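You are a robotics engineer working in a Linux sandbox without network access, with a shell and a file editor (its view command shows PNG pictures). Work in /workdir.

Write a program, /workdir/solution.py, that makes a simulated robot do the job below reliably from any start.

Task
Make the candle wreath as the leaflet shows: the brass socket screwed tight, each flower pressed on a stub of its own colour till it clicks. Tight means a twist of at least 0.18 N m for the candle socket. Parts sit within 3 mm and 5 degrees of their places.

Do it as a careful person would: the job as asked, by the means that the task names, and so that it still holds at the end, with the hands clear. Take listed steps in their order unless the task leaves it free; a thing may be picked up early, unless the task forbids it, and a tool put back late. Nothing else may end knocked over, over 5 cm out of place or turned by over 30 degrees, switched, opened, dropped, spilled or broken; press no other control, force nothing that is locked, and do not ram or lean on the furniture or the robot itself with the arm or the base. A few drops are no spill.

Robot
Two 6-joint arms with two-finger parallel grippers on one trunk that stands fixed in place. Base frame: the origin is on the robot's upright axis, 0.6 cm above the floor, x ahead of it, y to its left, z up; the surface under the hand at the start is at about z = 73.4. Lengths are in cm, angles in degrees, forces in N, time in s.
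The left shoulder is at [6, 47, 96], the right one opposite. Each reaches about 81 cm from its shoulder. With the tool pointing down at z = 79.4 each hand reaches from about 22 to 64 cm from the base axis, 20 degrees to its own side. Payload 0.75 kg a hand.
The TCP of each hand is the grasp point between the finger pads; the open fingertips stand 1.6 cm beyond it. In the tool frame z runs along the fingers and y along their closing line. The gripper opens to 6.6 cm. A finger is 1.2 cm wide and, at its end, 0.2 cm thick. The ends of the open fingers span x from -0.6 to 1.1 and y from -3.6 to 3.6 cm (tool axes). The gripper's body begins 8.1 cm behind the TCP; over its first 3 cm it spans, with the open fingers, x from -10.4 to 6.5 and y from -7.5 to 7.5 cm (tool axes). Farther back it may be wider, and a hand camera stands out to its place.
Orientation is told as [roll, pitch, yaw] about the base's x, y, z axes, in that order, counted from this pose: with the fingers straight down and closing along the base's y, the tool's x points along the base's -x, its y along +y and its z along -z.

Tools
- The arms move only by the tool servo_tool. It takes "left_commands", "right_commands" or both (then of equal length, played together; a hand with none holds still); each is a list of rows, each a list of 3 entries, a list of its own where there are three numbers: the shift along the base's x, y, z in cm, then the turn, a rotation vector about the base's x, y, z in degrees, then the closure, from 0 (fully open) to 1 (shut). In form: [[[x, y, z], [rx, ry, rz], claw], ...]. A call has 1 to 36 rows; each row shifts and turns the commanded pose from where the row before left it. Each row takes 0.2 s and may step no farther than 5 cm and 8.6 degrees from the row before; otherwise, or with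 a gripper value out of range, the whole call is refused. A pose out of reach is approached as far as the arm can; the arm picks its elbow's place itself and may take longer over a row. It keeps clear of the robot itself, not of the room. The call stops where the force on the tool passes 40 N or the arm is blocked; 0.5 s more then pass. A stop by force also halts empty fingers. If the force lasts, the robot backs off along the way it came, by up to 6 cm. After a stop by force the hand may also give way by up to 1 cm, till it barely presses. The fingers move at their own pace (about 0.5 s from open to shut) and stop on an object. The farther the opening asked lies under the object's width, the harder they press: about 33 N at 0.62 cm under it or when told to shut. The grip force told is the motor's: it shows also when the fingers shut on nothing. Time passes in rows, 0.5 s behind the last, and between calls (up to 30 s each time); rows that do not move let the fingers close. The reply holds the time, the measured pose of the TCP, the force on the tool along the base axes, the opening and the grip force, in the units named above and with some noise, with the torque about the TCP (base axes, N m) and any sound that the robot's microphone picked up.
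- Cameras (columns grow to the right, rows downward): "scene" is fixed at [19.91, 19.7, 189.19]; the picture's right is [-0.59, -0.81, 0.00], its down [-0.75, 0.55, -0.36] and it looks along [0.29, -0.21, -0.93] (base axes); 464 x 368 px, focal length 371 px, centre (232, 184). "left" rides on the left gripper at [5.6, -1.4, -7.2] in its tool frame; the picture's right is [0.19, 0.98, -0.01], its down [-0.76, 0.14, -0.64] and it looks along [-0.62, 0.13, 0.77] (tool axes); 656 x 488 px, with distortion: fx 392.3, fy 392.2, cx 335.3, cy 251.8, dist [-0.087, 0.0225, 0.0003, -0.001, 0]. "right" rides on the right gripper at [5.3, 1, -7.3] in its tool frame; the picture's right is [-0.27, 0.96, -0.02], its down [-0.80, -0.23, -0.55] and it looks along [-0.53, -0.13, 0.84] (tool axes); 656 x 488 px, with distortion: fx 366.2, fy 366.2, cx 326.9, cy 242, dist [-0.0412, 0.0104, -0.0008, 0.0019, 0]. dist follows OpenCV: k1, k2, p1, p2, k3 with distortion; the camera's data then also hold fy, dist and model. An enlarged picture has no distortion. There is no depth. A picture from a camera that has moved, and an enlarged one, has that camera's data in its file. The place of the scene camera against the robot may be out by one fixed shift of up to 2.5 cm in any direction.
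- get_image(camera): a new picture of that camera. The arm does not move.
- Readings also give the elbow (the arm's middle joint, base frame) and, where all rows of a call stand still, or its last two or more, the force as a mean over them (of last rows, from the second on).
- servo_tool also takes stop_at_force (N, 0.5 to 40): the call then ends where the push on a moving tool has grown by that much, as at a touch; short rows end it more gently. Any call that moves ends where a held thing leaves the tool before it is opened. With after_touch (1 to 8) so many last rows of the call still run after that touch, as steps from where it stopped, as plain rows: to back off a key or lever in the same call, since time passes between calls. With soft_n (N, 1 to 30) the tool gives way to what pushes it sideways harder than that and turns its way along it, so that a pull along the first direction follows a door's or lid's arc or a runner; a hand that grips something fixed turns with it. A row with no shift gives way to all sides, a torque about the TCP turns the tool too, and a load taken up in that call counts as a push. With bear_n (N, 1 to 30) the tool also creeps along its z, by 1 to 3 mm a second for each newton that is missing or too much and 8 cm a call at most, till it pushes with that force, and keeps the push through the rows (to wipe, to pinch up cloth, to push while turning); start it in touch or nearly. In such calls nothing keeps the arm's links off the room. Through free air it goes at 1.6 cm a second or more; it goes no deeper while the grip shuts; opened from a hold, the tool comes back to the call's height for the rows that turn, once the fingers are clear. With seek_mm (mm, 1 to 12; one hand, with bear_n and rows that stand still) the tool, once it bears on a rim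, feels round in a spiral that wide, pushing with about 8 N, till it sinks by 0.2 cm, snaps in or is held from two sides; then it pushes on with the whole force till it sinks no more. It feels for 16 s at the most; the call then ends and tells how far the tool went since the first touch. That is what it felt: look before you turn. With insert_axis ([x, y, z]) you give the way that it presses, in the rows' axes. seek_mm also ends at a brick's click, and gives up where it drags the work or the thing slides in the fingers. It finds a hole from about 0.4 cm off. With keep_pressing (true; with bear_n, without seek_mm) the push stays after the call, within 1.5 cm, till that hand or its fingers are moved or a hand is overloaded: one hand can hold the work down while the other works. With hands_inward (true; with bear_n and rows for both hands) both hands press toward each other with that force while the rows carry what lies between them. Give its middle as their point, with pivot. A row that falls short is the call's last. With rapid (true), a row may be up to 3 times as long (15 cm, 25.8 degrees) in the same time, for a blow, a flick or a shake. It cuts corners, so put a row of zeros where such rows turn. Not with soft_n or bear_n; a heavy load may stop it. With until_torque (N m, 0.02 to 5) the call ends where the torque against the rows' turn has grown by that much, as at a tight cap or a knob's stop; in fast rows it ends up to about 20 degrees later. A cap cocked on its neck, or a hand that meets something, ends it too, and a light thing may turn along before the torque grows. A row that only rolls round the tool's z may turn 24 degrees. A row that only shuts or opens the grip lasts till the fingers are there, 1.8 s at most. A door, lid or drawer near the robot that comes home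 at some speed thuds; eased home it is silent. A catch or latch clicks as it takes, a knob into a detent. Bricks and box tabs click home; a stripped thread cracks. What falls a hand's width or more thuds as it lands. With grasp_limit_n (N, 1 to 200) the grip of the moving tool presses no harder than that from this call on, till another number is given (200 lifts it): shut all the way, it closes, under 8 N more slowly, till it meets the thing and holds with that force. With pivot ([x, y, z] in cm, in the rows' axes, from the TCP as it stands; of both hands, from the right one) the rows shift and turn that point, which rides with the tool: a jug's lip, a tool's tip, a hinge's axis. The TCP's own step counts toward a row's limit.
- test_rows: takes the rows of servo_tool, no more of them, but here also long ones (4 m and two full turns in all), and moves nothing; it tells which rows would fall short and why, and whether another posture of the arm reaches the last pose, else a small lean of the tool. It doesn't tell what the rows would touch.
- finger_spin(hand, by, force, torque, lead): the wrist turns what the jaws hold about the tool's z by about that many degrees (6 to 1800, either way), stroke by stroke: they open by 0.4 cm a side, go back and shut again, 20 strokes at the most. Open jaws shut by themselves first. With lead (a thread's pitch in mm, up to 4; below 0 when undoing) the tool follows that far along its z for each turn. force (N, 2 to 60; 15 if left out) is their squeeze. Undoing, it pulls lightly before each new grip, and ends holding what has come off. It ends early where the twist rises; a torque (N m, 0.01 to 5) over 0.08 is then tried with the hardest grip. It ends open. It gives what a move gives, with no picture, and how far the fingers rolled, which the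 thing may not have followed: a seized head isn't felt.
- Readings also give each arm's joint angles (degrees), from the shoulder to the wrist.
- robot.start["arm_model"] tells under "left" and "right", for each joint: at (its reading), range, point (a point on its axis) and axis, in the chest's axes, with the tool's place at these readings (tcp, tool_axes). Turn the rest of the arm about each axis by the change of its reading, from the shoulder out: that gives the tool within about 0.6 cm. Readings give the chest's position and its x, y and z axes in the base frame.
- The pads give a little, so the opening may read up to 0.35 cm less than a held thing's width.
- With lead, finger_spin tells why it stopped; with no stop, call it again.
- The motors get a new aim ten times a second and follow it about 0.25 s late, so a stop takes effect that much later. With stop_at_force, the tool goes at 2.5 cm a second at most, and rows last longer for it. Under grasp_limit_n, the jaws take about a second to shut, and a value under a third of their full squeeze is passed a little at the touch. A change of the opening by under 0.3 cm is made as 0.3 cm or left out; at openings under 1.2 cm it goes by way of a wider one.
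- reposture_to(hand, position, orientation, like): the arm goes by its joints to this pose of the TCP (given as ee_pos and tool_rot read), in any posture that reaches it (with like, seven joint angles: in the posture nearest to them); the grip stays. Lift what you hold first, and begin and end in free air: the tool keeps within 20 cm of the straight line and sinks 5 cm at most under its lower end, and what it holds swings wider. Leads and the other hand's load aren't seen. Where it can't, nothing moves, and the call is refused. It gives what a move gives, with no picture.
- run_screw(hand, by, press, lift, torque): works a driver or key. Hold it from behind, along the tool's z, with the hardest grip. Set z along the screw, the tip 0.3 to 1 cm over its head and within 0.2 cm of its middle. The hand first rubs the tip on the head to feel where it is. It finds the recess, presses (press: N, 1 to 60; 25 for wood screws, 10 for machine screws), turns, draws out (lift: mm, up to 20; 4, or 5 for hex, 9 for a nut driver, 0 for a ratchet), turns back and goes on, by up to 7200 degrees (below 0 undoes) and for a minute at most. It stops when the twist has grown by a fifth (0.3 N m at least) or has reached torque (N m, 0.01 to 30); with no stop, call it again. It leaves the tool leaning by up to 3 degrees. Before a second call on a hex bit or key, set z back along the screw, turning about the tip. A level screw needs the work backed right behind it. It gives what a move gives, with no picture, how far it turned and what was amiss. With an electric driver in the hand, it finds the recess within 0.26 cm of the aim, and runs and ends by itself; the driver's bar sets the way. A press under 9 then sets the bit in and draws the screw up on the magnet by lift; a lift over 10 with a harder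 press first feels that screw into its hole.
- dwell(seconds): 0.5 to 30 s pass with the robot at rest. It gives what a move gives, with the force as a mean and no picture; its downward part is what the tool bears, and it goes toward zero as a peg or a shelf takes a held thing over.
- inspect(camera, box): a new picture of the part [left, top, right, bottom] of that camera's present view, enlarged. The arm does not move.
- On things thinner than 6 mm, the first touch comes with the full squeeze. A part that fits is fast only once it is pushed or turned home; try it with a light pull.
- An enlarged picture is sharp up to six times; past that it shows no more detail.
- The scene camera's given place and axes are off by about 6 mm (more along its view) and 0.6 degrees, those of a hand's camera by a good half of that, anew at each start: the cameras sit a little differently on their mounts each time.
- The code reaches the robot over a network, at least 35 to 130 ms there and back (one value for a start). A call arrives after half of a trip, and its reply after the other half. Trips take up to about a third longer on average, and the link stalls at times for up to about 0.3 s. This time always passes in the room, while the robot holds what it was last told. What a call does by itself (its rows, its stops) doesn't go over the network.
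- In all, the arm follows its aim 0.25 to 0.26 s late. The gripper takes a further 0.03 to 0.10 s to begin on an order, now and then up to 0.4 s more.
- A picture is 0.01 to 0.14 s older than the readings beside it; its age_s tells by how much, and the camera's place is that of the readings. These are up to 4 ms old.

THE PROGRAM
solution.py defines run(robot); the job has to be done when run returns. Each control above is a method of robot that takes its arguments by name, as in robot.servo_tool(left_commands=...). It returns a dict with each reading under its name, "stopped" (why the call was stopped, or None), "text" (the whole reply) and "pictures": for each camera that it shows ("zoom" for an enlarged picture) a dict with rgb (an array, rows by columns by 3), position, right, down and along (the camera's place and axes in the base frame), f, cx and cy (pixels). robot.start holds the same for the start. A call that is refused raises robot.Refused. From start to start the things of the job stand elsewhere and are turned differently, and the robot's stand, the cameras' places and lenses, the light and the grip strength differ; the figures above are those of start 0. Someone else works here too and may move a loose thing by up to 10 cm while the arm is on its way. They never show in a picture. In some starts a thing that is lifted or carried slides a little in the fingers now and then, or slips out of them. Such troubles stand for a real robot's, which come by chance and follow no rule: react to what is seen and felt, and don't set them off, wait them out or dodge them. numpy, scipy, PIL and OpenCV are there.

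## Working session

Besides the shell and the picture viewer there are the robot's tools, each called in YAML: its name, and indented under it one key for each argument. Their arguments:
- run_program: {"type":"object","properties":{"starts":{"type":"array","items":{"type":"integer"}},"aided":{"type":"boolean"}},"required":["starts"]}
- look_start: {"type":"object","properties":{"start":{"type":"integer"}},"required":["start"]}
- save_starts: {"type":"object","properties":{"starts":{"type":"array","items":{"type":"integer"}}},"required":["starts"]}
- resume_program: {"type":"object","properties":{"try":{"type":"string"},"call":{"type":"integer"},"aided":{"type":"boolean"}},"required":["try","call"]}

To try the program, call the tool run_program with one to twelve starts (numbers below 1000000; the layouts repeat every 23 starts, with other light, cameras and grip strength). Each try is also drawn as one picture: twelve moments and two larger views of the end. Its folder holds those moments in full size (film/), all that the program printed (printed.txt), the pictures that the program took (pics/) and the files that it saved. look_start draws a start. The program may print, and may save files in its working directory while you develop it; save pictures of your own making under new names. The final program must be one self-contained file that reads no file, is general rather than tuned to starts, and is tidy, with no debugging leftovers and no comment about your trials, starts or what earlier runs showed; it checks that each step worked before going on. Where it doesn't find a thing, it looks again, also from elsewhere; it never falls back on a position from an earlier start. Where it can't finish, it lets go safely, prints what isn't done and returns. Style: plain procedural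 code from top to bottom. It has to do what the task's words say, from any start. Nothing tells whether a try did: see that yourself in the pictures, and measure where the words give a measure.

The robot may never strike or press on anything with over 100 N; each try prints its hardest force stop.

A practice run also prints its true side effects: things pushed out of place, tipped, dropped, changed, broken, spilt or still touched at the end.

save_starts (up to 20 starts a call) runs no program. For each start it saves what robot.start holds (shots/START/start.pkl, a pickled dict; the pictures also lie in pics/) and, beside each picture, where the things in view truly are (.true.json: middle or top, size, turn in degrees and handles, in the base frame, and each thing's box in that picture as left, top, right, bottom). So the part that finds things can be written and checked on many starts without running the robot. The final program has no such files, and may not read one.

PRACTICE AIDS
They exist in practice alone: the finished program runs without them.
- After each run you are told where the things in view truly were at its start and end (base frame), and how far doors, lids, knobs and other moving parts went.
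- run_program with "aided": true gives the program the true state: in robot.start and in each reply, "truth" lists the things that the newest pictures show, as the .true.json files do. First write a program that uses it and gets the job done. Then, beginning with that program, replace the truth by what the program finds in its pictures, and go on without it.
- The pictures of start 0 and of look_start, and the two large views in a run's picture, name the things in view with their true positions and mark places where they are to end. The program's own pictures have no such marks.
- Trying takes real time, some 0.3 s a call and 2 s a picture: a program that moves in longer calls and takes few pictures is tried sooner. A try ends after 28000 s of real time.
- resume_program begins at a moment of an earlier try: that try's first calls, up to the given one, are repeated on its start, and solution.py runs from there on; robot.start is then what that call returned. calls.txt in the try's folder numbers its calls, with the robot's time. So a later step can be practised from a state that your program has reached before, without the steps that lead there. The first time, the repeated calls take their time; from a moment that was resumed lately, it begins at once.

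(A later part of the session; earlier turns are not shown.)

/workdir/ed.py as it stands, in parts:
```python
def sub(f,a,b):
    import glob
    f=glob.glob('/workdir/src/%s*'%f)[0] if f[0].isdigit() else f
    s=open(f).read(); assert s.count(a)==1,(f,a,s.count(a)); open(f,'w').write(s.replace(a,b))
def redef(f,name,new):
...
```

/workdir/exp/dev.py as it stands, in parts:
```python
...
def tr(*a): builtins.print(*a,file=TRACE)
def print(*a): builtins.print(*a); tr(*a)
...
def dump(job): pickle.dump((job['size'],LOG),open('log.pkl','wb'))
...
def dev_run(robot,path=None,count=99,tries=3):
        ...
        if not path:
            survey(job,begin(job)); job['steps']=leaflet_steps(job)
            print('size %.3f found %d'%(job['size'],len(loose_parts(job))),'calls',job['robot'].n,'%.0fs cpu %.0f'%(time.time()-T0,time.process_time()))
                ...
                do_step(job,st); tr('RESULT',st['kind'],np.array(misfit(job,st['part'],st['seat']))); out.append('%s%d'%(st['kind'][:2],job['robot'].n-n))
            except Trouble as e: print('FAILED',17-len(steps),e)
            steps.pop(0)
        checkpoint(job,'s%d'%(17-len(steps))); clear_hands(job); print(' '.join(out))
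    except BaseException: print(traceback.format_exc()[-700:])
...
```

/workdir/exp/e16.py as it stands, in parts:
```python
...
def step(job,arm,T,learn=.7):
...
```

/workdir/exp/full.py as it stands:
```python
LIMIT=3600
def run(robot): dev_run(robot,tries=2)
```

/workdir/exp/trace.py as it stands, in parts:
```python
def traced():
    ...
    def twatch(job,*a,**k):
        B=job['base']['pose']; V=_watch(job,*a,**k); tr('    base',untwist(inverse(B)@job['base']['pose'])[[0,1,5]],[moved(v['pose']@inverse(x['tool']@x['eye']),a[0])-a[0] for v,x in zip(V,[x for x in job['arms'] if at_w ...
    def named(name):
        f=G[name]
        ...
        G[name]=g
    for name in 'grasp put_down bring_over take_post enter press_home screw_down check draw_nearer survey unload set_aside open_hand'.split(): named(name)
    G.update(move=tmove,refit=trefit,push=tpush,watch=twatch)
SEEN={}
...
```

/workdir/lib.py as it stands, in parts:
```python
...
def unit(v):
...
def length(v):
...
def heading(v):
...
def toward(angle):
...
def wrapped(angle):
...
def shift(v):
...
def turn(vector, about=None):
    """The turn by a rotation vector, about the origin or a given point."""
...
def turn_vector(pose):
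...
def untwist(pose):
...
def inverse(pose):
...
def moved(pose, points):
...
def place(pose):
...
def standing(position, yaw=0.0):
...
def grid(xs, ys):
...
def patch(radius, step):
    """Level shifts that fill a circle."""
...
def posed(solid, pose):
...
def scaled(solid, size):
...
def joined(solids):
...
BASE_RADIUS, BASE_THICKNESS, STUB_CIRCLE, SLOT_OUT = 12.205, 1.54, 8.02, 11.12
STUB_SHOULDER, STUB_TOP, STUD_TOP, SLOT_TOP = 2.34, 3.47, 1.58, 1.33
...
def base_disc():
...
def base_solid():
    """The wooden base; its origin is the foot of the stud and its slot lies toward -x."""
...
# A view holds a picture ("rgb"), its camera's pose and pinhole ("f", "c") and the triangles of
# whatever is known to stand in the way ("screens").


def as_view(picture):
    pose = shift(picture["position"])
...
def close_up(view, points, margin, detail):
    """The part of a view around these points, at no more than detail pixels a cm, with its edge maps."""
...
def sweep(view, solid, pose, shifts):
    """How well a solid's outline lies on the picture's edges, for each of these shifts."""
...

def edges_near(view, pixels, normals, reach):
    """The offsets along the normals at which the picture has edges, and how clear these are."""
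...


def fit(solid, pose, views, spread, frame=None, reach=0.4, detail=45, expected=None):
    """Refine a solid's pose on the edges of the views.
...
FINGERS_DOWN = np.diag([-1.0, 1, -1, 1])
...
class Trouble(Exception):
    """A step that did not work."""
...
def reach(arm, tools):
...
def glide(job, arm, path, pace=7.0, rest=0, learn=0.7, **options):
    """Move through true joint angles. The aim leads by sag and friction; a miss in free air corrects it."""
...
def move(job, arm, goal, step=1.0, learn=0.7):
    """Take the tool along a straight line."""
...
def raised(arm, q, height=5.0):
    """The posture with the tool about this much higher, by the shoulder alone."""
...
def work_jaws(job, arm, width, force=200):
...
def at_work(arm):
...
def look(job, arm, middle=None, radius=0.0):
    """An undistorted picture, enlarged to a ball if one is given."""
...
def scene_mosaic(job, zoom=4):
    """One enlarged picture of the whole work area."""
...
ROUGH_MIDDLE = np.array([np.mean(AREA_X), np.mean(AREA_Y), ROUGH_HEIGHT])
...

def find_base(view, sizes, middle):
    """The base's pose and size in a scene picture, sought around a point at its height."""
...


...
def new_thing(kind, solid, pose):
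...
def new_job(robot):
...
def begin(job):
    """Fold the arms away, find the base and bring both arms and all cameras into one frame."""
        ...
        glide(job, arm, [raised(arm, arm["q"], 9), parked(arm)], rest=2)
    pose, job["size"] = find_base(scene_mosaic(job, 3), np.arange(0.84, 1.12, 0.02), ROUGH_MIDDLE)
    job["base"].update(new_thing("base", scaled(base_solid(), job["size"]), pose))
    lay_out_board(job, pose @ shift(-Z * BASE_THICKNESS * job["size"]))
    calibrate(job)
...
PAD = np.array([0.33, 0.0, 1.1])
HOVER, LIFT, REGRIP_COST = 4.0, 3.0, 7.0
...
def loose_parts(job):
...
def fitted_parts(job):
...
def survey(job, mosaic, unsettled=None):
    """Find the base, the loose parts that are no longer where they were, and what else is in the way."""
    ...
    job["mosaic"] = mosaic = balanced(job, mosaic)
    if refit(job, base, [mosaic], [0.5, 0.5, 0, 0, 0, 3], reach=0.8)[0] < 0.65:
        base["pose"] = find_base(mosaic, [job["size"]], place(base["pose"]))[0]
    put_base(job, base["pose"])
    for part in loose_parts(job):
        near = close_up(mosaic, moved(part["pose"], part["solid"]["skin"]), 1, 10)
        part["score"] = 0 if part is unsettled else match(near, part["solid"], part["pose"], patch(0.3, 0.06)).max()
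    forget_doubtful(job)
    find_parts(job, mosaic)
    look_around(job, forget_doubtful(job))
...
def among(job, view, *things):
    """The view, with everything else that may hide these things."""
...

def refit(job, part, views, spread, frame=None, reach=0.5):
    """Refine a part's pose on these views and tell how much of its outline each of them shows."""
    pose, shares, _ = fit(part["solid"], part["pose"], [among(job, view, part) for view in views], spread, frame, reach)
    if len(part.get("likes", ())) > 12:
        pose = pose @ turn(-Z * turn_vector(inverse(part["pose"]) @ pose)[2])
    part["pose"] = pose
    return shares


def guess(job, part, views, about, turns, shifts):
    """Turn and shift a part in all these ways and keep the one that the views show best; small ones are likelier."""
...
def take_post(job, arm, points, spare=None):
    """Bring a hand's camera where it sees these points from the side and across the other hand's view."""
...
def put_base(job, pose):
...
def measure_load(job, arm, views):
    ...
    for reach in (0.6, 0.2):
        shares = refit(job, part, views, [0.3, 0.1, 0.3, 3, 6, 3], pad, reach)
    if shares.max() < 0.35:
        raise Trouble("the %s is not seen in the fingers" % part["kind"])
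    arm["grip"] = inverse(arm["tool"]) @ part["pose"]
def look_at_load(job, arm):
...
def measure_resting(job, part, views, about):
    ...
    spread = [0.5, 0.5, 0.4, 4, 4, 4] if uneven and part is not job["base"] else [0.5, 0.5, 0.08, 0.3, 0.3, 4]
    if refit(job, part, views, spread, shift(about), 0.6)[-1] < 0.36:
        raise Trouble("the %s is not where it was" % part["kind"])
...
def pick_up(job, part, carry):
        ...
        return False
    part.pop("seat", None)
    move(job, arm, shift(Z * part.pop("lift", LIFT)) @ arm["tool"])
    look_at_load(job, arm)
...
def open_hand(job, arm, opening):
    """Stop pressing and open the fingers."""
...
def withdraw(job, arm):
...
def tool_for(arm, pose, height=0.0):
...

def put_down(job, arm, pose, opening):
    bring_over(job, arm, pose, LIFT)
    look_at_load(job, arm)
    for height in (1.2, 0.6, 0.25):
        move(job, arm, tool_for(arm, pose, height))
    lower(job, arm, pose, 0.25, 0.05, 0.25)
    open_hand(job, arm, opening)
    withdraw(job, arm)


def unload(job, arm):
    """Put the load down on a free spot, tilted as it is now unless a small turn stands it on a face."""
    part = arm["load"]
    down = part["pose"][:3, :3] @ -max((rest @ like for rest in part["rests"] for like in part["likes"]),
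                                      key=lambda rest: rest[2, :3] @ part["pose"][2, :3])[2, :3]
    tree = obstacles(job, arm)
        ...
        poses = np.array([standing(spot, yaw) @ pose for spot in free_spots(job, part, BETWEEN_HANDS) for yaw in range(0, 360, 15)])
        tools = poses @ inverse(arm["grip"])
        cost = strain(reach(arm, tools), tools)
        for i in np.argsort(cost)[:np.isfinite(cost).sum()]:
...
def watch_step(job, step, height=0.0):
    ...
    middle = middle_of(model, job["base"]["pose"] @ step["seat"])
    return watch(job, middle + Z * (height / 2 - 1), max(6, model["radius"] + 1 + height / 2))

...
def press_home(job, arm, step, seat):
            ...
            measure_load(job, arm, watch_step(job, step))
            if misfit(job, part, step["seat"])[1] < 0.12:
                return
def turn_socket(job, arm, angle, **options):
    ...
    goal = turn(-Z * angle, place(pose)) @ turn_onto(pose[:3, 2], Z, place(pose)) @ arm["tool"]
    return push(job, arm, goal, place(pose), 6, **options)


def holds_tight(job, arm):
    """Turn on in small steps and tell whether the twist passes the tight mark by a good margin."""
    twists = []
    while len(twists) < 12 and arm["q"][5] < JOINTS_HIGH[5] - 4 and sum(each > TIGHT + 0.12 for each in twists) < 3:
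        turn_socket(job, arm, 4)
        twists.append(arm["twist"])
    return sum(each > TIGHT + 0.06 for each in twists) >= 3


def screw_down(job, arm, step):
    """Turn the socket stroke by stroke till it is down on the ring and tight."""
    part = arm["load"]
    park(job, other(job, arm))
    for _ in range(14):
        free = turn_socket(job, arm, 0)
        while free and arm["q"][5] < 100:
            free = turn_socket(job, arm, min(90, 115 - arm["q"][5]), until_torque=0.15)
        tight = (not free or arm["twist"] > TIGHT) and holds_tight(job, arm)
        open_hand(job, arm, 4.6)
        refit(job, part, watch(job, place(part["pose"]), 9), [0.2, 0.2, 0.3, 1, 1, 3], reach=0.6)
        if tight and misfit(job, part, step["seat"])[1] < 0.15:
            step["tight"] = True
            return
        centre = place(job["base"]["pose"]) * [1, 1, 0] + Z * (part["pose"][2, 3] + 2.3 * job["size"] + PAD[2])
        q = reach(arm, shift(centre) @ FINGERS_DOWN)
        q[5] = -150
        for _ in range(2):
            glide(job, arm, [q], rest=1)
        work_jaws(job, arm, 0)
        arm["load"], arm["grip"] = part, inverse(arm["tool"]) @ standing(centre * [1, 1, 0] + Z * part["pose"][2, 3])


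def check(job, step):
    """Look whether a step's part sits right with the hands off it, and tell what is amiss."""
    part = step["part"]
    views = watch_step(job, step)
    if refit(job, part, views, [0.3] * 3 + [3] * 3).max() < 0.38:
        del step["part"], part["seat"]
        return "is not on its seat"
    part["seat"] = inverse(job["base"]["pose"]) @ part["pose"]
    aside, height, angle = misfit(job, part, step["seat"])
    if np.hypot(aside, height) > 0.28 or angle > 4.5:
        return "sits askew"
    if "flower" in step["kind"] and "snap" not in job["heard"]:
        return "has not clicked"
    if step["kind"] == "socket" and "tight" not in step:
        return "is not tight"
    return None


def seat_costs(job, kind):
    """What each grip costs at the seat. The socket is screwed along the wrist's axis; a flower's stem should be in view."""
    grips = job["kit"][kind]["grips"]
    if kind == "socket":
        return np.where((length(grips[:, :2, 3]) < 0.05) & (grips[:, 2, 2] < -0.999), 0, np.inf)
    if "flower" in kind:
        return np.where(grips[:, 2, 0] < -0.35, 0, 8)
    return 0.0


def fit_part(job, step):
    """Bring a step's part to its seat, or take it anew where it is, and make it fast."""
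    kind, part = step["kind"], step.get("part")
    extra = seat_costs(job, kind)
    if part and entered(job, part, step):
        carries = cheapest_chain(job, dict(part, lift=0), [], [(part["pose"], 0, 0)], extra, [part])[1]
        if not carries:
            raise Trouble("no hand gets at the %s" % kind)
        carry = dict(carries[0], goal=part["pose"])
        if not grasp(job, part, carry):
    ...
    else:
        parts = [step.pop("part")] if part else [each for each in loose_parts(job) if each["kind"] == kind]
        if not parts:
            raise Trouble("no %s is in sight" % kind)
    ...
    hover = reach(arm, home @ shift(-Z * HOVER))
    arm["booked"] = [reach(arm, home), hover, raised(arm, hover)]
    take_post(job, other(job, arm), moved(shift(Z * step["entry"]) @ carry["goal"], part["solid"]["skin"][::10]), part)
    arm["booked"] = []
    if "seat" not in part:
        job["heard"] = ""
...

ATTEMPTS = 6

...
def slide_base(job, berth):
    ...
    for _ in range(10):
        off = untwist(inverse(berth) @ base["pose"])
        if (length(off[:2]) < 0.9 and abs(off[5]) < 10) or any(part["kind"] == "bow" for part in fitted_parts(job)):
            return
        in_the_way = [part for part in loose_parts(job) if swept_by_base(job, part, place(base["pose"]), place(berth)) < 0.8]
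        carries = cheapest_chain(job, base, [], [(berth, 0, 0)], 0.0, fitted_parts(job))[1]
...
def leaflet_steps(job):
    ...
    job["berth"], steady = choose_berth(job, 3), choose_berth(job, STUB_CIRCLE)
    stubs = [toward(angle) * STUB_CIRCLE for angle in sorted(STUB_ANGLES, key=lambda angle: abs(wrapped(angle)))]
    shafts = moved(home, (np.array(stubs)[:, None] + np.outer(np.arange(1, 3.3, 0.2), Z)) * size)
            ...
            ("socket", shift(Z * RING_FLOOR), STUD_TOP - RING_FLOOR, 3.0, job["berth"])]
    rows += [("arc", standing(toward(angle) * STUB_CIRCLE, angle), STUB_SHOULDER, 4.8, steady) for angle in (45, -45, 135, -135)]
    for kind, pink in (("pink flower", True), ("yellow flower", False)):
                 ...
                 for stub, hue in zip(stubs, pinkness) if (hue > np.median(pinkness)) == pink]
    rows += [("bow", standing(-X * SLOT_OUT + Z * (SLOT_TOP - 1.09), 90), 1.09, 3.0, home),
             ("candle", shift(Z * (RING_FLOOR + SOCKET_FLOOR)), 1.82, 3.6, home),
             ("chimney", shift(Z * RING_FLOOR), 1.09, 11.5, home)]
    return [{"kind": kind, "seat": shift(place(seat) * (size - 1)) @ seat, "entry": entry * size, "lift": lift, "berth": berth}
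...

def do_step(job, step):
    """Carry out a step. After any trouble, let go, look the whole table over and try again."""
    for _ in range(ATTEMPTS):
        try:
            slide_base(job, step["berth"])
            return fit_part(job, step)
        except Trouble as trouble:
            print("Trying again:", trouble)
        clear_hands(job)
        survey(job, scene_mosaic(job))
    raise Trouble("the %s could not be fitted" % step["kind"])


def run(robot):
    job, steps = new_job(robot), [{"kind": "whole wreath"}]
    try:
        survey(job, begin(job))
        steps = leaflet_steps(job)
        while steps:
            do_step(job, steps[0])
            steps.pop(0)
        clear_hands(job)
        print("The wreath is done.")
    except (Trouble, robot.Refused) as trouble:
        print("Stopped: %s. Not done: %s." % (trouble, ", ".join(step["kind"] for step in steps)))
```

```bash
cd /workdir && cp -r src tmp/src_024 && cat > tmp/e1.py <<'EOF'
import sys; sys.path.insert(0,'/workdir')
from ed import *
sub('30','''def edges_near(''','''def shown(view, solid, pose):
    """How clearly a view shows a solid's outline at this pose, from about 0 to 1."""
    return sweep(close_up(view, moved(pose, solid["skin"][::5]), 1, 10), solid, pose, np.zeros((1, 3)))[0]


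def edges_near(''')
sub('30','''# whatever is known to stand in the way ("screens").
''','''# whatever is known to stand in the way ("screens").

SHOWN = 0.25
''')
redef('50','find_base','''
def find_disc(view, sizes, middle):
    """The base's middle and size in a scene picture, sought around a point at its height."""
    shifts = grid(np.arange(-22, 22, 0.4), np.arange(-32, 32, 0.4))
    coarse = close_up(view, middle + shifts, BASE_RADIUS, 2.5)
    scores = np.array([sweep(coarse, scaled(base_disc(), size), shift(middle), shifts) for size in sizes])
    i, j = np.unravel_index(scores.argmax(), scores.shape)
    pose = fit(scaled(base_disc(), sizes[i]), shift(middle + shifts[j]), [view], [1, 1, 0, 0, 0, 0, 0.03], reach=0.8)[0]
    return place(pose), sizes[i] * length(pose[:3, 0])


def find_turn(solid, pose, views):
    """The base's pose, however it is turned: the stubs tell that but for eighths of a turn, and the slot tells the rest."""
    near = [close_up(view, moved(pose, solid["skin"][::5]), 1, 5) for view in views]
    yaw = max(range(-44, 45, 2), key=lambda yaw: sum(sweep(view, solid, pose @ turn(Z * yaw), patch(0.4, 0.2)) for view in near).max())
    found = fit(solid, pose @ turn(Z * yaw), views, [1, 1, 0, 0, 0, 3])[0]
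    steps = np.arange(0, 360, 45)
    scores = np.array([[shown(view, solid, found @ turn(Z * step)) for view in views] for step in steps])
    if scores.max() < SHOWN:
        raise Trouble("the base is not in sight")
    return found @ turn(Z * steps[np.argmax(scores.sum(1) - np.abs(wrapped(yaw + steps)) / 20000)])
''')
sub('50','''    pose, job["size"] = find_base(scene_mosaic(job, 3), np.arange(0.84, 1.12, 0.02), ROUGH_MIDDLE)
    job["base"].update(new_thing("base", scaled(base_solid(), job["size"]), pose))
''','''    mosaic = scene_mosaic(job, 3)
    middle, job["size"] = find_disc(mosaic, np.arange(0.84, 1.12, 0.02), ROUGH_MIDDLE)
    solid = scaled(base_solid(), job["size"])
    pose = find_turn(solid, shift(middle), [mosaic])
    job["base"].update(new_thing("base", solid, pose))
''')
sub('62','''    if refit(job, base, [mosaic], [0.5, 0.5, 0, 0, 0, 3], reach=0.8)[0] < 0.65:
        base["pose"] = find_base(mosaic, [job["size"]], place(base["pose"]))[0]
    put_base(job, base["pose"])
''','''    middle = find_disc(mosaic, [job["size"]], place(base["pose"]))[0]
    solid = assembly(job, job["kit"].keys() - {"chimney"})[0]
    put_base(job, find_turn(solid, standing(middle, heading(base["pose"][:3, 0])), [mosaic]))
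''')
redef('65','refit','''
def refit(job, part, views, spread, frame=None, reach=0.5):
    """Refine a part's pose on these views and tell how clearly each of them shows it."""
    clear = [among(job, view, part) for view in views]
    pose = fit(part["solid"], part["pose"], clear, spread, frame, reach)[0]
    if len(part["likes"]) > 12:
        pose = pose @ turn(-Z * turn_vector(inverse(part["pose"]) @ pose)[2])
    part["pose"] = pose
    return np.array([shown(view, part["solid"], pose) for view in clear])
''')
redef('65','watch','''
def assembly(job, kinds):
    """The base with its finished parts of these kinds as one solid, and the things that make it up."""
    parts = [part for part in fitted_parts(job) if part["kind"] in kinds and "finished" in part]
    return joined([job["base"]["solid"]] + [posed(part["solid"], part["seat"]) for part in parts]), [job["base"], *parts]


def watch(job, middle, radius, turned=False):
    """The hands nearby look at a place on the base. The base is measured anew and each camera is placed against it."""
    views = [look(job, arm, middle, radius) for arm in job["arms"] if at_work(arm)]
    solid, things = assembly(job, ("ring", "socket", "arc"))
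    clear = [among(job, view, *things) for view in views]
    pose = find_turn(solid, job["base"]["pose"], clear) if turned else job["base"]["pose"]
    poses = [fit(solid, pose, clear, [0.4, 0.4, 0, 0, 0, 1.5], shift(middle), reach, 15)[0] for reach in (0.2, 0.8)]
    scores = np.array([[shown(view, solid, pose) for view in clear] for pose in poses])
    best = scores.sum(1).argmax()
    if scores[best].max() < 1.5 * SHOWN:
        raise Trouble("the base is not where it was")
    put_base(job, poses[best])
    solid, things = assembly(job, ("ring", "socket"))
    seen = [fit(solid, poses[best], [among(job, view, *things)], [0.1] * 3 + [0.3] * 3, shift(middle), 0.2)[0] for view in views]
    return [dict(view, pose=poses[best] @ inverse(each) @ view["pose"]) for view, each in zip(views, seen)]
''')
sub('70','''        shares = refit(job, part, views, [0.3, 0.1, 0.3, 3, 6, 3], pad, reach)
    if shares.max() < 0.35:
''','''        scores = refit(job, part, views, [0.3, 0.1, 0.3, 3, 6, 3], pad, reach)
    if scores.max() < SHOWN:
''')
sub('70','''shift(about), 0.6)[-1] < 0.36:''','''shift(about), 0.6)[-1] < SHOWN:''')
redef('70','put_down','''
def put_down(job, arm, pose, opening):
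    """Put the load down; by feel alone where the camera does not make it out."""
    bring_over(job, arm, pose, LIFT)
    try:
        look_at_load(job, arm)
        heights = (1.2, 0.6, 0.25)
    except Trouble:
        heights = (LIFT,)
    for height in heights:
        move(job, arm, tool_for(arm, pose, height))
    lower(job, arm, pose, heights[-1], 0.05, 0.25)
    open_hand(job, arm, opening)
    withdraw(job, arm)
''')
sub('70','''        tools = poses @ inverse(arm["grip"])
''','''        tools = poses.reshape(-1, 4, 4) @ inverse(arm["grip"])
''')
sub('80','''max(6, model["radius"] + 1 + height / 2))''','''max(8, model["radius"] + 1 + height / 2))''')
sub('80','''[1] < 0.12:''','''[1] < 0.13:''')
sub('80','''place(pose), 6, **options)''','''place(pose), 11, **options)''')
redef('80','holds_tight','''
def holds_tight(job, arm):
    """Turn on in small steps and tell whether the twist passes the tight mark by more than the wrist's friction."""
    twists, roll = [0.0], arm["q"][5]
    while len(twists) < 24 and np.sum(np.array(twists) > 2 * TIGHT) < 2:
        roll += 2 * (twists[-1] < 2 * TIGHT)
        turn_socket(job, arm, roll - arm["q"][5])
        twists.append(arm["twist"])
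    return sorted(twists)[-2] > 1.5 * TIGHT


def measure_seated(job, step, views):
    """Measure how a step's part sits on the base with the hands off it. Tells whether it is there."""
    part = step["part"]
    guess(job, part, views, place(part["pose"]), [0 * Z], np.outer(np.arange(-0.5, step["entry"], 0.1), Z))
    there = refit(job, part, views, [0.3] * 3 + [3] * 3).max() > SHOWN
    aside, height, angle = misfit(job, part, step["seat"])
    if there and aside < 0.7 and height < step["entry"] and angle < 15:
        part["seat"] = inverse(job["base"]["pose"]) @ part["pose"]
        return True
    return False
''')
redef('80','screw_down','''
def screw_down(job, arm, step):
    """Turn the socket stroke by stroke till it is down on the ring and tight."""
    part, base = arm["load"], job["base"]
    for _ in range(14):
        free = turn_socket(job, arm, 0)
        while free and arm["q"][5] < 100:
            free = turn_socket(job, arm, min(90, 115 - arm["q"][5]), until_torque=0.15)
        tight = (not free or arm["twist"] > TIGHT) and holds_tight(job, arm)
        base["pose"] = shift((place(part["pose"]) - place(base["pose"])) * [1, 1, 0]) @ base["pose"]
        open_hand(job, arm, 4.6)
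        if not measure_seated(job, step, watch(job, place(base["pose"]), BASE_RADIUS, True)):
            raise Trouble("the socket is not seen on its stud")
        if tight and misfit(job, part, step["seat"])[1] < 0.15:
            step["tight"] = True
            return
        centre = place(base["pose"]) * [1, 1, 0] + Z * part["pose"][2, 3]
        q = reach(arm, shift(centre + Z * (2.3 * job["size"] + PAD[2])) @ FINGERS_DOWN)
        for roll in (arm["q"][5], -150, -150):
            glide(job, arm, [np.r_[q[:5], roll]], rest=1)
        work_jaws(job, arm, 0)
        arm["load"], arm["grip"] = part, inverse(arm["tool"]) @ shift(centre)
        part["pose"] = shift(centre)
''')
redef('80','check','''
def check(job, step):
    """Look whether a step's part sits right, and tell what is amiss. The socket may have shifted the ring."""
    part, views = step["part"], watch_step(job, step)
    if not measure_seated(job, step, views):
        return "is not on its seat"
    aside, height, angle = misfit(job, part, step["seat"])
    if "flower" in step["kind"]:
        if "snap" not in job["heard"]:
            return "has not clicked"
    elif np.hypot(aside, height) > 0.28 or angle > 4.5:
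        return "sits askew"
    if step["kind"] == "socket":
        if "tight" not in step:
            return "is not tight"
        ring = fitted_ring(job)
        refit(job, ring, views, [0.1, 0.1, 0.02, 0, 0, 0], reach=0.3)
        ring["seat"] = shift(moved(inverse(job["base"]["pose"]), place(ring["pose"])) * [1, 1, 0])
    part["finished"] = True
    return None


def fitted_ring(job):
    return next(part for part in fitted_parts(job) if part["kind"] == "ring")


def second_look(job, step):
    """Check a step from two new sides. Tells whether it is done after all; a part that is off its seat is loose again."""
    part = step["part"]
    for arm in job["arms"]:
        take_post(job, arm, moved(part["pose"], part["solid"]["skin"][::10]), part)
    amiss = check(job, step)
    if amiss == "is not on its seat":
        del step["part"], part["seat"]
        raise Trouble("the %s has come off" % step["kind"])
    return amiss is None
''')
sub('80','''    if part and entered(job, part, step):
''','''    if kind == "chimney":
        step["seat"][:2, 3] = fitted_ring(job)["seat"][:2, 3]
    if part:
''')
sub('80','''        parts = [step.pop("part")] if part else [each for each in loose_parts(job) if each["kind"] == kind]
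''','''        parts = [each for each in loose_parts(job) if each["kind"] == kind]
''')
sub('80','''raised(arm, hover)]
    take_post''','''raised(arm, hover)]
    if kind == "socket":
        arm["booked"] = [np.r_[q[:5], roll] for q in arm["booked"] for roll in range(-180, 180, 30)]
    take_post''')
sub('70','''    part.pop("seat", None)
''','')
sub('90','ATTEMPTS = 6','ATTEMPTS = 8')
sub('90','''        off = untwist(inverse(berth) @ base["pose"])
        if (length(off[:2]) < 0.9 and abs(off[5]) < 10) or any(part["kind"] == "bow" for part in fitted_parts(job)):
            return
''','''        put_base(job, base["pose"])
        off = untwist(inverse(berth) @ base["pose"]) / (2 if base.get("berth") is berth else 1)
        if (length(off[:2]) < 0.9 and abs(off[5]) < 8) or any(part["kind"] == "bow" for part in fitted_parts(job)):
            base["berth"] = berth
            return
''')
sub('90','''    stubs = [toward''','''    way = place(steady) - place(home)
    last = shift(unit(way) * min(length(way), 2.2)) @ home
    stubs = [toward''')
sub('90','''standing(toward(angle) * STUB_CIRCLE, angle), STUB_SHOULDER, 4.8, steady) for angle in (45, -45, 135, -135)]''','''standing(toward(angle) * STUB_CIRCLE + Z * 0.06, angle), STUB_SHOULDER, 4.8, steady)
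             for angle in (45, -45, 135, -135)]''')
sub('90','1.09, 3.0, home)','1.09, 3.0, last)'); sub('90','3.6, home)','3.6, last)'); sub('90','11.5, home)','11.5, last)')
redef('90','do_step','''
def do_step(job, step):
    """Carry out a step. After any trouble, let go, look the whole table over and try again."""
    for attempt in range(ATTEMPTS):
        try:
            if attempt:
                clear_hands(job)
                survey(job, scene_mosaic(job))
            if "part" not in step or not second_look(job, step):
                slide_base(job, step["berth"])
                fit_part(job, step)
            return
        except (Trouble, job["robot"].Refused) as trouble:
            print("Trying again:", trouble)
    raise Trouble("the %s could not be fitted" % step["kind"])


def prepare(job):
    """Calibrate, find everything and list the steps."""
    for _ in range(3):
        try:
            survey(job, begin(job))
            return leaflet_steps(job)
        except Trouble as trouble:
            print("Looking again:", trouble)
    raise Trouble("the kit could not be made out")


def finish(job):
    for _ in range(3):
        try:
            return clear_hands(job)
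        except (Trouble, job["robot"].Refused) as trouble:
            print("The hands are not clear yet:", trouble)
''')
redef('90','run','''
def run(robot):
    job, steps = new_job(robot), [{"kind": "whole wreath"}]
    try:
        steps = prepare(job)
        while steps:
            do_step(job, steps[0])
            steps.pop(0)
        print("The wreath is done.")
    except (Trouble, robot.Refused) as trouble:
        print("Stopped: %s. Not done: %s." % (trouble, ", ".join(step["kind"] for step in steps)))
    finish(job)
''')
# dev harness
sub('exp/dev.py',"survey(job,begin(job)); job['steps']=leaflet_steps(job)","job['steps']=prepare(job)")
sub('exp/dev.py',"except Trouble as e: print('FAILED',17-len(steps),e)","except Trouble as e:\n                print('FAILED',17-len(steps),e); fails+=1; finish(job); survey(job,scene_mosaic(job))\n                if fails>1: break")
sub('exp/dev.py',"out=[]\n","out=[]; fails=0\n")
sub('exp/dev.py',"clear_hands(job); print(' '.join(out))","finish(job); print(' '.join(out))")
sub('exp/trace.py',"    def named(name):","""    _picture,_shown=picture,shown
    def tpicture(job,arm,box):
        v=_picture(job,arm,box)
        if 'kit' in job and arm: pickle.dump((job['robot'].n,arm['hand'],dict(v,rgb=cv2.imencode('.jpg',v['rgb'],[1,97])[1]),[(t['kind'],t['pose'],{k:t[k] for k in('seat','finished') if k in t}) for t in job['things']],[dict({k:a[k] for k in('q','width','tool','grip','claw')},load=[i for i,t in enumerate(job['things']) if t is a['load']]) for a in job['arms']]),VIEWS); VIEWS.flush()
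        return v
    def tshown(view,solid,pose):
        s=_shown(view,solid,pose); SCORES.append(s); return s
    G.update(picture=tpicture,shown=tshown)
    def named(name):""")
sub('exp/trace.py',"B=job['base']['pose']; V=_watch(job,*a,**k); tr('    base',","B=job['base']['pose']; SCORES.clear()\n        try: V=_watch(job,*a,**k)\n        except Trouble: tr('    base #%d lost'%job['robot'].n,np.array(SCORES)); raise\n        tr('    base #%d'%job['robot'].n,np.array(SCORES),")
sub('exp/trace.py',"SEEN={}","SEEN={}; SCORES=[]; VIEWS=open('views.pkl','wb')")
sub('exp/trace.py',"set_aside open_hand'","set_aside open_hand second_look'")
sub('exp/trace.py',"    G.update(move=tmove","    def tjaws(job,arm,width,force=200):\n        _jaws(job,arm,width,force); tr('      jaws',arm['width'])\n    G.update(work_jaws=tjaws,move=tmove")
EOF
python3 tmp/e1.py && sed -i 's/tries=2/tries=3/; s/LIMIT=3600/LIMIT=7000/' exp/full.py && python3 build.py exp/dev.py exp/trace.py exp/full.py && python3 -m pyflakes solution.py 2>&1 | head; cat tmp/off.py tmp/t25.py; grep -n "find_base\|entered(" lib.py
```

```text
python3.13: No module named pyflakes
import sys,os; sys.path[:0]=['.','tmp']
from t13 import *
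def offline(s):
    f=f'tmp/off{s}.pkl'
    m=as_view(pickle.load(open(f'runs/009_start{s}/mosaic.pkl','rb')))
    pose,k=pickle.load(open(f,'rb'))
    rb=Rb(); rb.start=pickle.load(open(f'shots/{s}/start.pkl','rb'))
    job={'robot':rb,'arms':[new_arm(rb,h) for h in SIDES],'board':{},'leaflet':{},'scene':m,'base':{},'clutter':np.zeros((0,3)),'heard':'','size':k}
    job['things']=[job['base'],job['board'],job['leaflet']]
    for a in job['arms']: a.update(q=parked(a),width=6.6,tool=tool_at(a,parked(a)))
    m['screens']=np.concatenate([moved(P,p['faces']) for a in job['arms'] for p,P in arm_hulls(a,a['q'],6.6)])
    job['kit']=kit(k); job['base'].update(job['kit']['base'],pose=pose,lift=0); lay_out_board(job,pose@shift(-Z*BASE_THICKNESS*k))
    job['mosaic']=m=balanced(job,m)
    return job,m
def truth(s):
    return json.load(open(glob.glob(f'shots/{s}/pics/*scene.true.json')[0]))
def with_parts(s):
    job,m=offline(s)
    job['things']+=[dict(job['kit'][k],pose=P) for k,P in pickle.load(open(f'tmp/parts{s}.pkl','rb'))]; job['clutter']=find_clutter(job,m); return job,m
from off import *
exec(open('exp/aid.py').read())
for s in map(int,sys.argv[1:]):
    job,m=offline(s); t0=time.time()
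    find_parts(job,m); parts=loose_parts(job); T=[t for t in truth(s)['things'] if t['name'] in NAMES]
    o=[]
    for p in sorted(parts,key=lambda p:p['kind']):
        kd=p['kind']
        d=[(length(project(m,middle_of(p))-project(m,np.array(t['centre'])))/13,t['tilt'],moved(p['pose'],p['solid']['edge'])[:,2].min()-ground(job,np.zeros(3))-t['foot_top_z'][0]+min(x['foot_top_z'][0] for x in T if x['tilt']<1)) for t in T if NAMES[t['name']]==kd]; d,tl,dz=min(d) if d else (0,0,0); tilt=angle_between(p['pose'][:3,2],Z)
        o.append(kd[:2]+'%.2f'%p['score']+(' BAD%s'%middle_of(p).round(0) if d>3 else '')+(' TILT%d/%d'%(tilt,tl) if abs(tilt-tl)>3 else '')+' Z%.1f'%dz*int(abs(dz)>.35))
    print(s,len(parts),'%.0fs'%(time.time()-t0),' '.join(o))
    pickle.dump([(p['kind'],p['pose']) for p in parts],open(f'tmp/parts{s}.pkl','wb'))
1631:def entered(job, part, step):
1659:        if entered(job, part, step):
```

```bash
cd /workdir && cat > lint.py <<'EOF'
import symtable,builtins,sys,ast
src=open(sys.argv[1] if len(sys.argv)>1 else 'lib.py').read(); top=symtable.symtable(src,'x','exec')
defined={s.get_name() for s in top.get_symbols() if s.is_assigned() or s.is_imported() or s.is_namespace()}|set(dir(builtins)); used=set()
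def walk(t):
    for s in t.get_symbols():
        if s.is_referenced() and (s.is_global() or t is top):
            used.add(s.get_name())
            if s.get_name() not in defined: print('undefined',s.get_name(),'in',t.get_name())
    for c in t.get_children(): walk(c)
walk(top); print('unused',sorted(defined-used-set(dir(builtins))))
for f in ast.parse(src).body:
    if isinstance(f,ast.FunctionDef):
        st={n.id for n in ast.walk(f) if isinstance(n,ast.Name) and isinstance(n.ctx,ast.Store)}|{a.arg for a in f.args.args}; ld={n.id for n in ast.walk(f) if isinstance(n,ast.Name) and isinstance(n.ctx,ast.Load)}
        if st-ld-{'_'}: print(f.name,'unused locals',st-ld-{'_'})
print('long',[i+1 for i,l in enumerate(src.split('\n')) if len(l)>132],'lines',src.count('\n'))
EOF
python3 lint.py; cat > tmp/t35.py <<'EOF'
from off import *
for s in range(12):
    job,m=offline(s); t0=time.time(); B=job['base']['pose']
    mid,k=find_disc(m,np.arange(0.84,1.12,0.02),np.r_[ROUGH_MIDDLE[:2],B[2,3]]); t1=time.time(); S=scaled(base_solid(),k)
    P=find_turn(S,shift(mid),[m]); sc=[shown(m,S,P@turn(Z*a)) for a in range(0,360,45)]
    print(s,untwist(inverse(B)@P).round(2),np.round(sc[0],2),np.round(max(sc[1:]),2),'%.1f %.1f'%(t1-t0,time.time()-t1))
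EOF
python3 tmp/t35.py
```

```text
unused ['run']
long [840] lines 1947
0 [ 0. -0.  0.  0. -0. -0.] 0.82 0.76 1.5 0.5
1 [ 0. -0.  0. -0.  0. -0.] 0.85 0.79 1.4 0.5
2 [-0. -0.  0. -0.  0. -0.] 0.81 0.74 1.5 0.6
3 [-0.  0. -0.  0.  0.  0.] 0.83 0.76 1.4 0.6
4 [-0. -0. -0. -0.  0. -0.] 0.84 0.78 1.6 0.6
5 [-0.  0.  0.  0.  0.  0.] 0.78 0.73 1.5 0.5
6 [ 0. -0.  0. -0. -0.  0.] 0.83 0.76 1.5 0.6
7 [ 0. -0.  0.  0. -0.  0.] 0.86 0.8 1.4 0.6
8 [ 0.  0.  0. -0. -0.  0.] 0.84 0.78 1.5 0.6
9 [ 0.  0.  0. -0. -0.  0.] 0.83 0.78 1.4 0.5
10 [ 0.  0. -0.  0. -0.  0.] 0.85 0.79 1.4 0.6
11 [-0. -0.  0.  0.  0.  0.] 0.82 0.75 1.3 0.5
```

run_program:
  starts: [6,7,10,1]

```text
start 6: the program ran to its end; ended at 1579 s after 1067 calls; force stops 0; side effects: none; picture: runs/025_start6/film.png
truly, at the start (base frame, cm): leafy arc middle [69.4, 41.3, 76.6], turned 104.0 degrees; leafy arc middle [63.3, 19.1, 76.9], turned -104.0 degrees; leafy arc middle [64.4, -17.1, 76.9], turned -136.0 degrees; leafy arc middle [65.9, -42.0, 76.9], turned -164.0 degrees; brass drip ring middle [59.2, 49.4, 75.5], turned 157.0 degrees; battery candle middle [52.3, -48.8, 78.7], turned 131.0 degrees; clear chimney middle [43.2, -40.5, 80.9], turned 12.0 degrees; purple bow middle [58.3, 38.6, 76.5], turned -26.0 degrees; pink silk flower middle [37.7, 30.8, 76.4], turned -117.0 degrees; yellow silk flower middle [42.8, -20.6, 77.4], turned 95.0 degrees; pink silk flower middle [38.9, 23.2, 76.4], turned -142.0 degrees; yellow silk flower middle [36.7, -27.4, 76.4], turned -135.0 degrees; pink silk flower middle [50.4, -17.7, 77.4], turned -124.0 degrees; yellow silk flower middle [47.4, 22.5, 77.4], turned -131.0 degrees; pink silk flower middle [45.1, 47.7, 76.4], turned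 -102.0 degrees; yellow silk flower middle [53.1, -38.2, 77.4], turned -119.0 degrees
truly, at the end (base frame, cm): leafy arc middle [48.0, -7.7, 78.5], turned 136.0 degrees; leafy arc middle [57.5, 2.1, 78.5], turned -44.0 degrees; leafy arc middle [47.9, 2.0, 78.5], turned 46.0 degrees; leafy arc middle [57.6, -7.5, 78.5], turned -134.0 degrees; brass drip ring middle [52.8, -2.8, 78.0], turned 111.0 degrees; battery candle middle [52.8, -2.8, 83.2], turned 131.0 degrees; clear chimney middle [52.9, -2.8, 82.6], turned -17.0 degrees; purple bow middle [42.1, -3.0, 79.9], turned 91.0 degrees; pink silk flower middle [49.7, 4.3, 81.1], turned -53.0 degrees; yellow silk flower middle [59.9, -5.6, 81.1], turned 33.0 degrees; pink silk flower middle [55.8, -9.8, 81.1], turned 84.0 degrees; yellow silk flower middle [45.6, 0.1, 81.1], turned 164.0 degrees; pink silk flower middle [59.8, 0.3, 81.1], turned 146.0 degrees; yellow silk flower middle [55.6, 4.4, 81.1], turned -99.0 degrees; pink silk flower middle [45.7, -5.8, 81.1], turned -68.0 degrees; yellow silk flower middle [49.9, -9.9, 81.1], turned 16.0 degrees
size 0.961 found 17 calls 65 246s cpu 83
ri52 so125 ar91 ar40 ar61 ar83 pi60 pi46 pi30 pi71 ye46 ye63 ye31 ye32 bo61 ca64 ch41
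calls 1067 2962s cpu 225

start 7: the program ran to its end; ended at 1505 s after 990 calls; force stops 0; side effects: none; picture: runs/025_start7/film.png
truly, at the start (base frame, cm): leafy arc middle [59.4, 27.1, 75.9], turned 85.0 degrees; leafy arc middle [60.4, 12.2, 75.9], turned 81.0 degrees; leafy arc middle [66.4, -23.3, 75.9], turned -52.0 degrees; leafy arc middle [76.5, -39.3, 74.8], turned -61.0 degrees; brass drip ring middle [45.5, 16.3, 75.4], turned -64.0 degrees; battery candle middle [38.6, -8.0, 77.5], turned 128.0 degrees; clear chimney middle [49.3, -41.0, 79.7], turned 124.0 degrees; purple bow middle [68.5, 32.9, 76.0], turned 1.0 degrees; pink silk flower middle [67.9, 24.6, 75.3], turned -72.0 degrees; yellow silk flower middle [53.0, -47.3, 76.3], turned -153.0 degrees; pink silk flower middle [39.7, 40.4, 75.3], turned 128.0 degrees; yellow silk flower middle [39.0, -21.5, 75.3], turned 118.0 degrees; pink silk flower middle [45.1, -47.6, 76.3], turned -168.0 degrees; yellow silk flower middle [39.0, -43.2, 75.3], turned -73.0 degrees; pink silk flower middle [51.0, 38.1, 75.3], turned -21.0 degrees; yellow silk flower middle [49.4, 7.8, 76.3], turned -63.0 degrees
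truly, at the end (base frame, cm): leafy arc middle [58.9, -15.0, 77.3], turned -130.0 degrees; leafy arc middle [48.8, -6.4, 77.3], turned 50.0 degrees; leafy arc middle [58.1, -5.6, 77.3], turned -41.0 degrees; leafy arc middle [49.5, -15.8, 77.3], turned 140.0 degrees; brass drip ring middle [53.9, -10.7, 76.9], turned -106.0 degrees; battery candle middle [53.8, -10.8, 81.9], turned 116.0 degrees; clear chimney middle [53.9, -10.7, 81.4], turned 126.0 degrees; purple bow middle [43.6, -11.6, 78.7], turned -85.0 degrees; pink silk flower middle [50.4, -4.1, 79.9], turned -114.0 degrees; yellow silk flower middle [60.9, -13.0, 79.9], turned -177.0 degrees; pink silk flower middle [47.2, -14.1, 79.9], turned -57.0 degrees; yellow silk flower middle [56.1, -3.6, 79.9], turned -172.0 degrees; pink silk flower middle [60.5, -7.3, 79.9], turned 152.0 degrees; yellow silk flower middle [51.6, -17.8, 79.9], turned -100.0 degrees; pink silk flower middle [57.3, -17.3, 79.9], turned -84.0 degrees; yellow silk flower middle [46.8, -8.5, 79.9], turned -44.0 degrees
size 0.933 found 17 calls 65 248s cpu 84
ri70 so99 ar41 ar63 ar59 ar82 pi61 pi51 pi32 pi46 ye29 ye32 ye34 ye32 bo114 ca41 ch37
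calls 990 2661s cpu 204

start 10: the program ran to its end; ended at 1532 s after 1003 calls; force stops 0; side effects: none; picture: runs/025_start10/film.png
truly, at the start (base frame, cm): leafy arc middle [69.0, 51.9, 75.7], turned -171.0 degrees; leafy arc middle [65.1, 28.8, 76.0], turned -70.0 degrees; leafy arc middle [65.5, -10.7, 76.0], turned 123.0 degrees; leafy arc middle [67.7, -33.9, 76.0], turned -127.0 degrees; brass drip ring middle [50.3, 42.9, 75.6], turned -161.0 degrees; battery candle middle [40.8, -11.7, 77.8], turned -93.0 degrees; clear chimney middle [35.4, -22.7, 76.3], turned 91.0 degrees; purple bow middle [38.7, 30.6, 76.2], turned 51.0 degrees; pink silk flower middle [49.2, -25.4, 76.5], turned 153.0 degrees; yellow silk flower middle [57.0, 23.5, 76.5], turned 11.0 degrees; pink silk flower middle [36.9, 43.6, 75.5], turned -119.0 degrees; yellow silk flower middle [51.9, -38.8, 75.5], turned 26.0 degrees; pink silk flower middle [39.4, 22.9, 75.5], turned 54.0 degrees; yellow silk flower middle [42.0, -27.5, 75.5], turned -108.0 degrees; pink silk flower middle [72.3, 40.8, 75.5], turned 151.0 degrees; yellow silk flower middle [57.6, -25.5, 76.5], turned 78.0 degrees
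truly, at the end (base frame, cm): leafy arc middle [49.0, 13.1, 77.6], turned 48.0 degrees; leafy arc middle [58.7, 13.8, 77.6], turned -42.0 degrees; leafy arc middle [49.6, 3.4, 77.6], turned -41.0 degrees; leafy arc middle [59.4, 4.1, 77.6], turned -131.0 degrees; brass drip ring middle [54.3, 8.6, 77.2], turned 152.0 degrees; battery candle middle [54.2, 8.5, 82.3], turned -59.0 degrees; clear chimney middle [54.3, 8.6, 81.8], turned 97.0 degrees; purple bow middle [43.5, 7.8, 79.0], turned -86.0 degrees; pink silk flower middle [47.3, 5.1, 80.3], turned 142.0 degrees; yellow silk flower middle [61.5, 6.1, 80.3], turned -30.0 degrees; pink silk flower middle [50.8, 15.5, 80.3], turned 156.0 degrees; yellow silk flower middle [51.7, 1.2, 80.3], turned 121.0 degrees; pink silk flower middle [57.6, 1.6, 80.3], turned -16.0 degrees; yellow silk flower middle [46.9, 11.0, 80.3], turned 31.0 degrees; pink silk flower middle [61.1, 12.0, 80.3], turned 126.0 degrees; yellow silk flower middle [56.7, 15.8, 80.3], turned 166.0 degrees
size 0.966 found 17 calls 67 257s cpu 94
Trying again: the arc is not where it was
ri74 so108 ar51 ar37 ar62 ar163 pi45 pi31 pi33 pi36 ye35 ye54 ye44 ye34 bo49 ca38 ch40
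calls 1003 2755s cpu 258

start 1: the program ran to its end; ended at 1498 s after 1009 calls; force stops 0; side effects: none; picture: runs/025_start1/film.png
truly, at the start (base frame, cm): leafy arc middle [77.5, 39.7, 76.8], turned 103.0 degrees; leafy arc middle [74.2, 22.3, 76.8], turned -48.0 degrees; leafy arc middle [69.0, -11.7, 76.8], turned -46.0 degrees; leafy arc middle [70.7, -34.2, 76.8], turned 9.0 degrees; brass drip ring middle [36.4, 25.5, 75.3], turned -32.0 degrees; battery candle middle [44.9, 0.9, 78.6], turned -93.0 degrees; clear chimney middle [47.2, -33.5, 80.9], turned 58.0 degrees; purple bow middle [60.1, 50.3, 76.4], turned -80.0 degrees; pink silk flower middle [51.8, 44.1, 77.3], turned 20.0 degrees; yellow silk flower middle [59.5, 26.9, 77.3], turned 175.0 degrees; pink silk flower middle [47.7, 22.4, 76.2], turned 173.0 degrees; yellow silk flower middle [48.2, -8.7, 77.3], turned -46.0 degrees; pink silk flower middle [52.9, -21.0, 77.3], turned 162.0 degrees; yellow silk flower middle [57.5, -38.7, 76.2], turned 171.0 degrees; pink silk flower middle [72.8, 52.2, 76.2], turned -10.0 degrees; yellow silk flower middle [44.9, -28.1, 77.3], turned 56.0 degrees
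truly, at the end (base frame, cm): leafy arc middle [52.2, 19.0, 78.4], turned 37.0 degrees; leafy arc middle [62.0, 17.7, 78.4], turned -53.0 degrees; leafy arc middle [50.9, 9.2, 78.4], turned 126.0 degrees; leafy arc middle [60.7, 7.9, 78.4], turned -143.0 degrees; brass drip ring middle [56.5, 13.4, 78.0], turned -39.0 degrees; battery candle middle [44.9, 0.9, 78.6], turned -93.0 degrees; clear chimney middle [47.2, -33.5, 80.9], turned 58.0 degrees; purple bow middle [60.1, 50.3, 76.4], turned -80.0 degrees; pink silk flower middle [58.4, 5.9, 81.1], turned 42.0 degrees; yellow silk flower middle [60.4, 20.3, 81.1], turned 79.0 degrees; pink silk flower middle [54.4, 21.1, 81.1], turned 65.0 degrees; yellow silk flower middle [63.2, 9.5, 81.1], turned -54.0 degrees; pink silk flower middle [48.8, 11.5, 81.1], turned -87.0 degrees; yellow silk flower middle [52.4, 6.7, 81.1], turned -29.0 degrees; pink silk flower middle [64.0, 15.5, 81.1], turned -45.0 degrees; yellow silk flower middle [49.6, 17.5, 81.1], turned 67.0 degrees
size 0.982 found 17 calls 64 238s cpu 83
Trying again: the arc has slipped out of the fingers
Trying again: the fingers do not get round the base
Trying again: the fingers do not get round the base
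Trying again: the fingers do not get round the base
FAILED 14 the bow could not be fitted
Trying again: the fingers do not get round the base
Trying again: the fingers do not get round the base
Trying again: the fingers do not get round the base
FAILED 15 the candle could not be fitted
ri68 so121 ar73 ar61 ar58 ar103 pi33 pi33 pi72 pi34 ye37 ye31 ye32 ye50
calls 1009 2722s cpu 257
```

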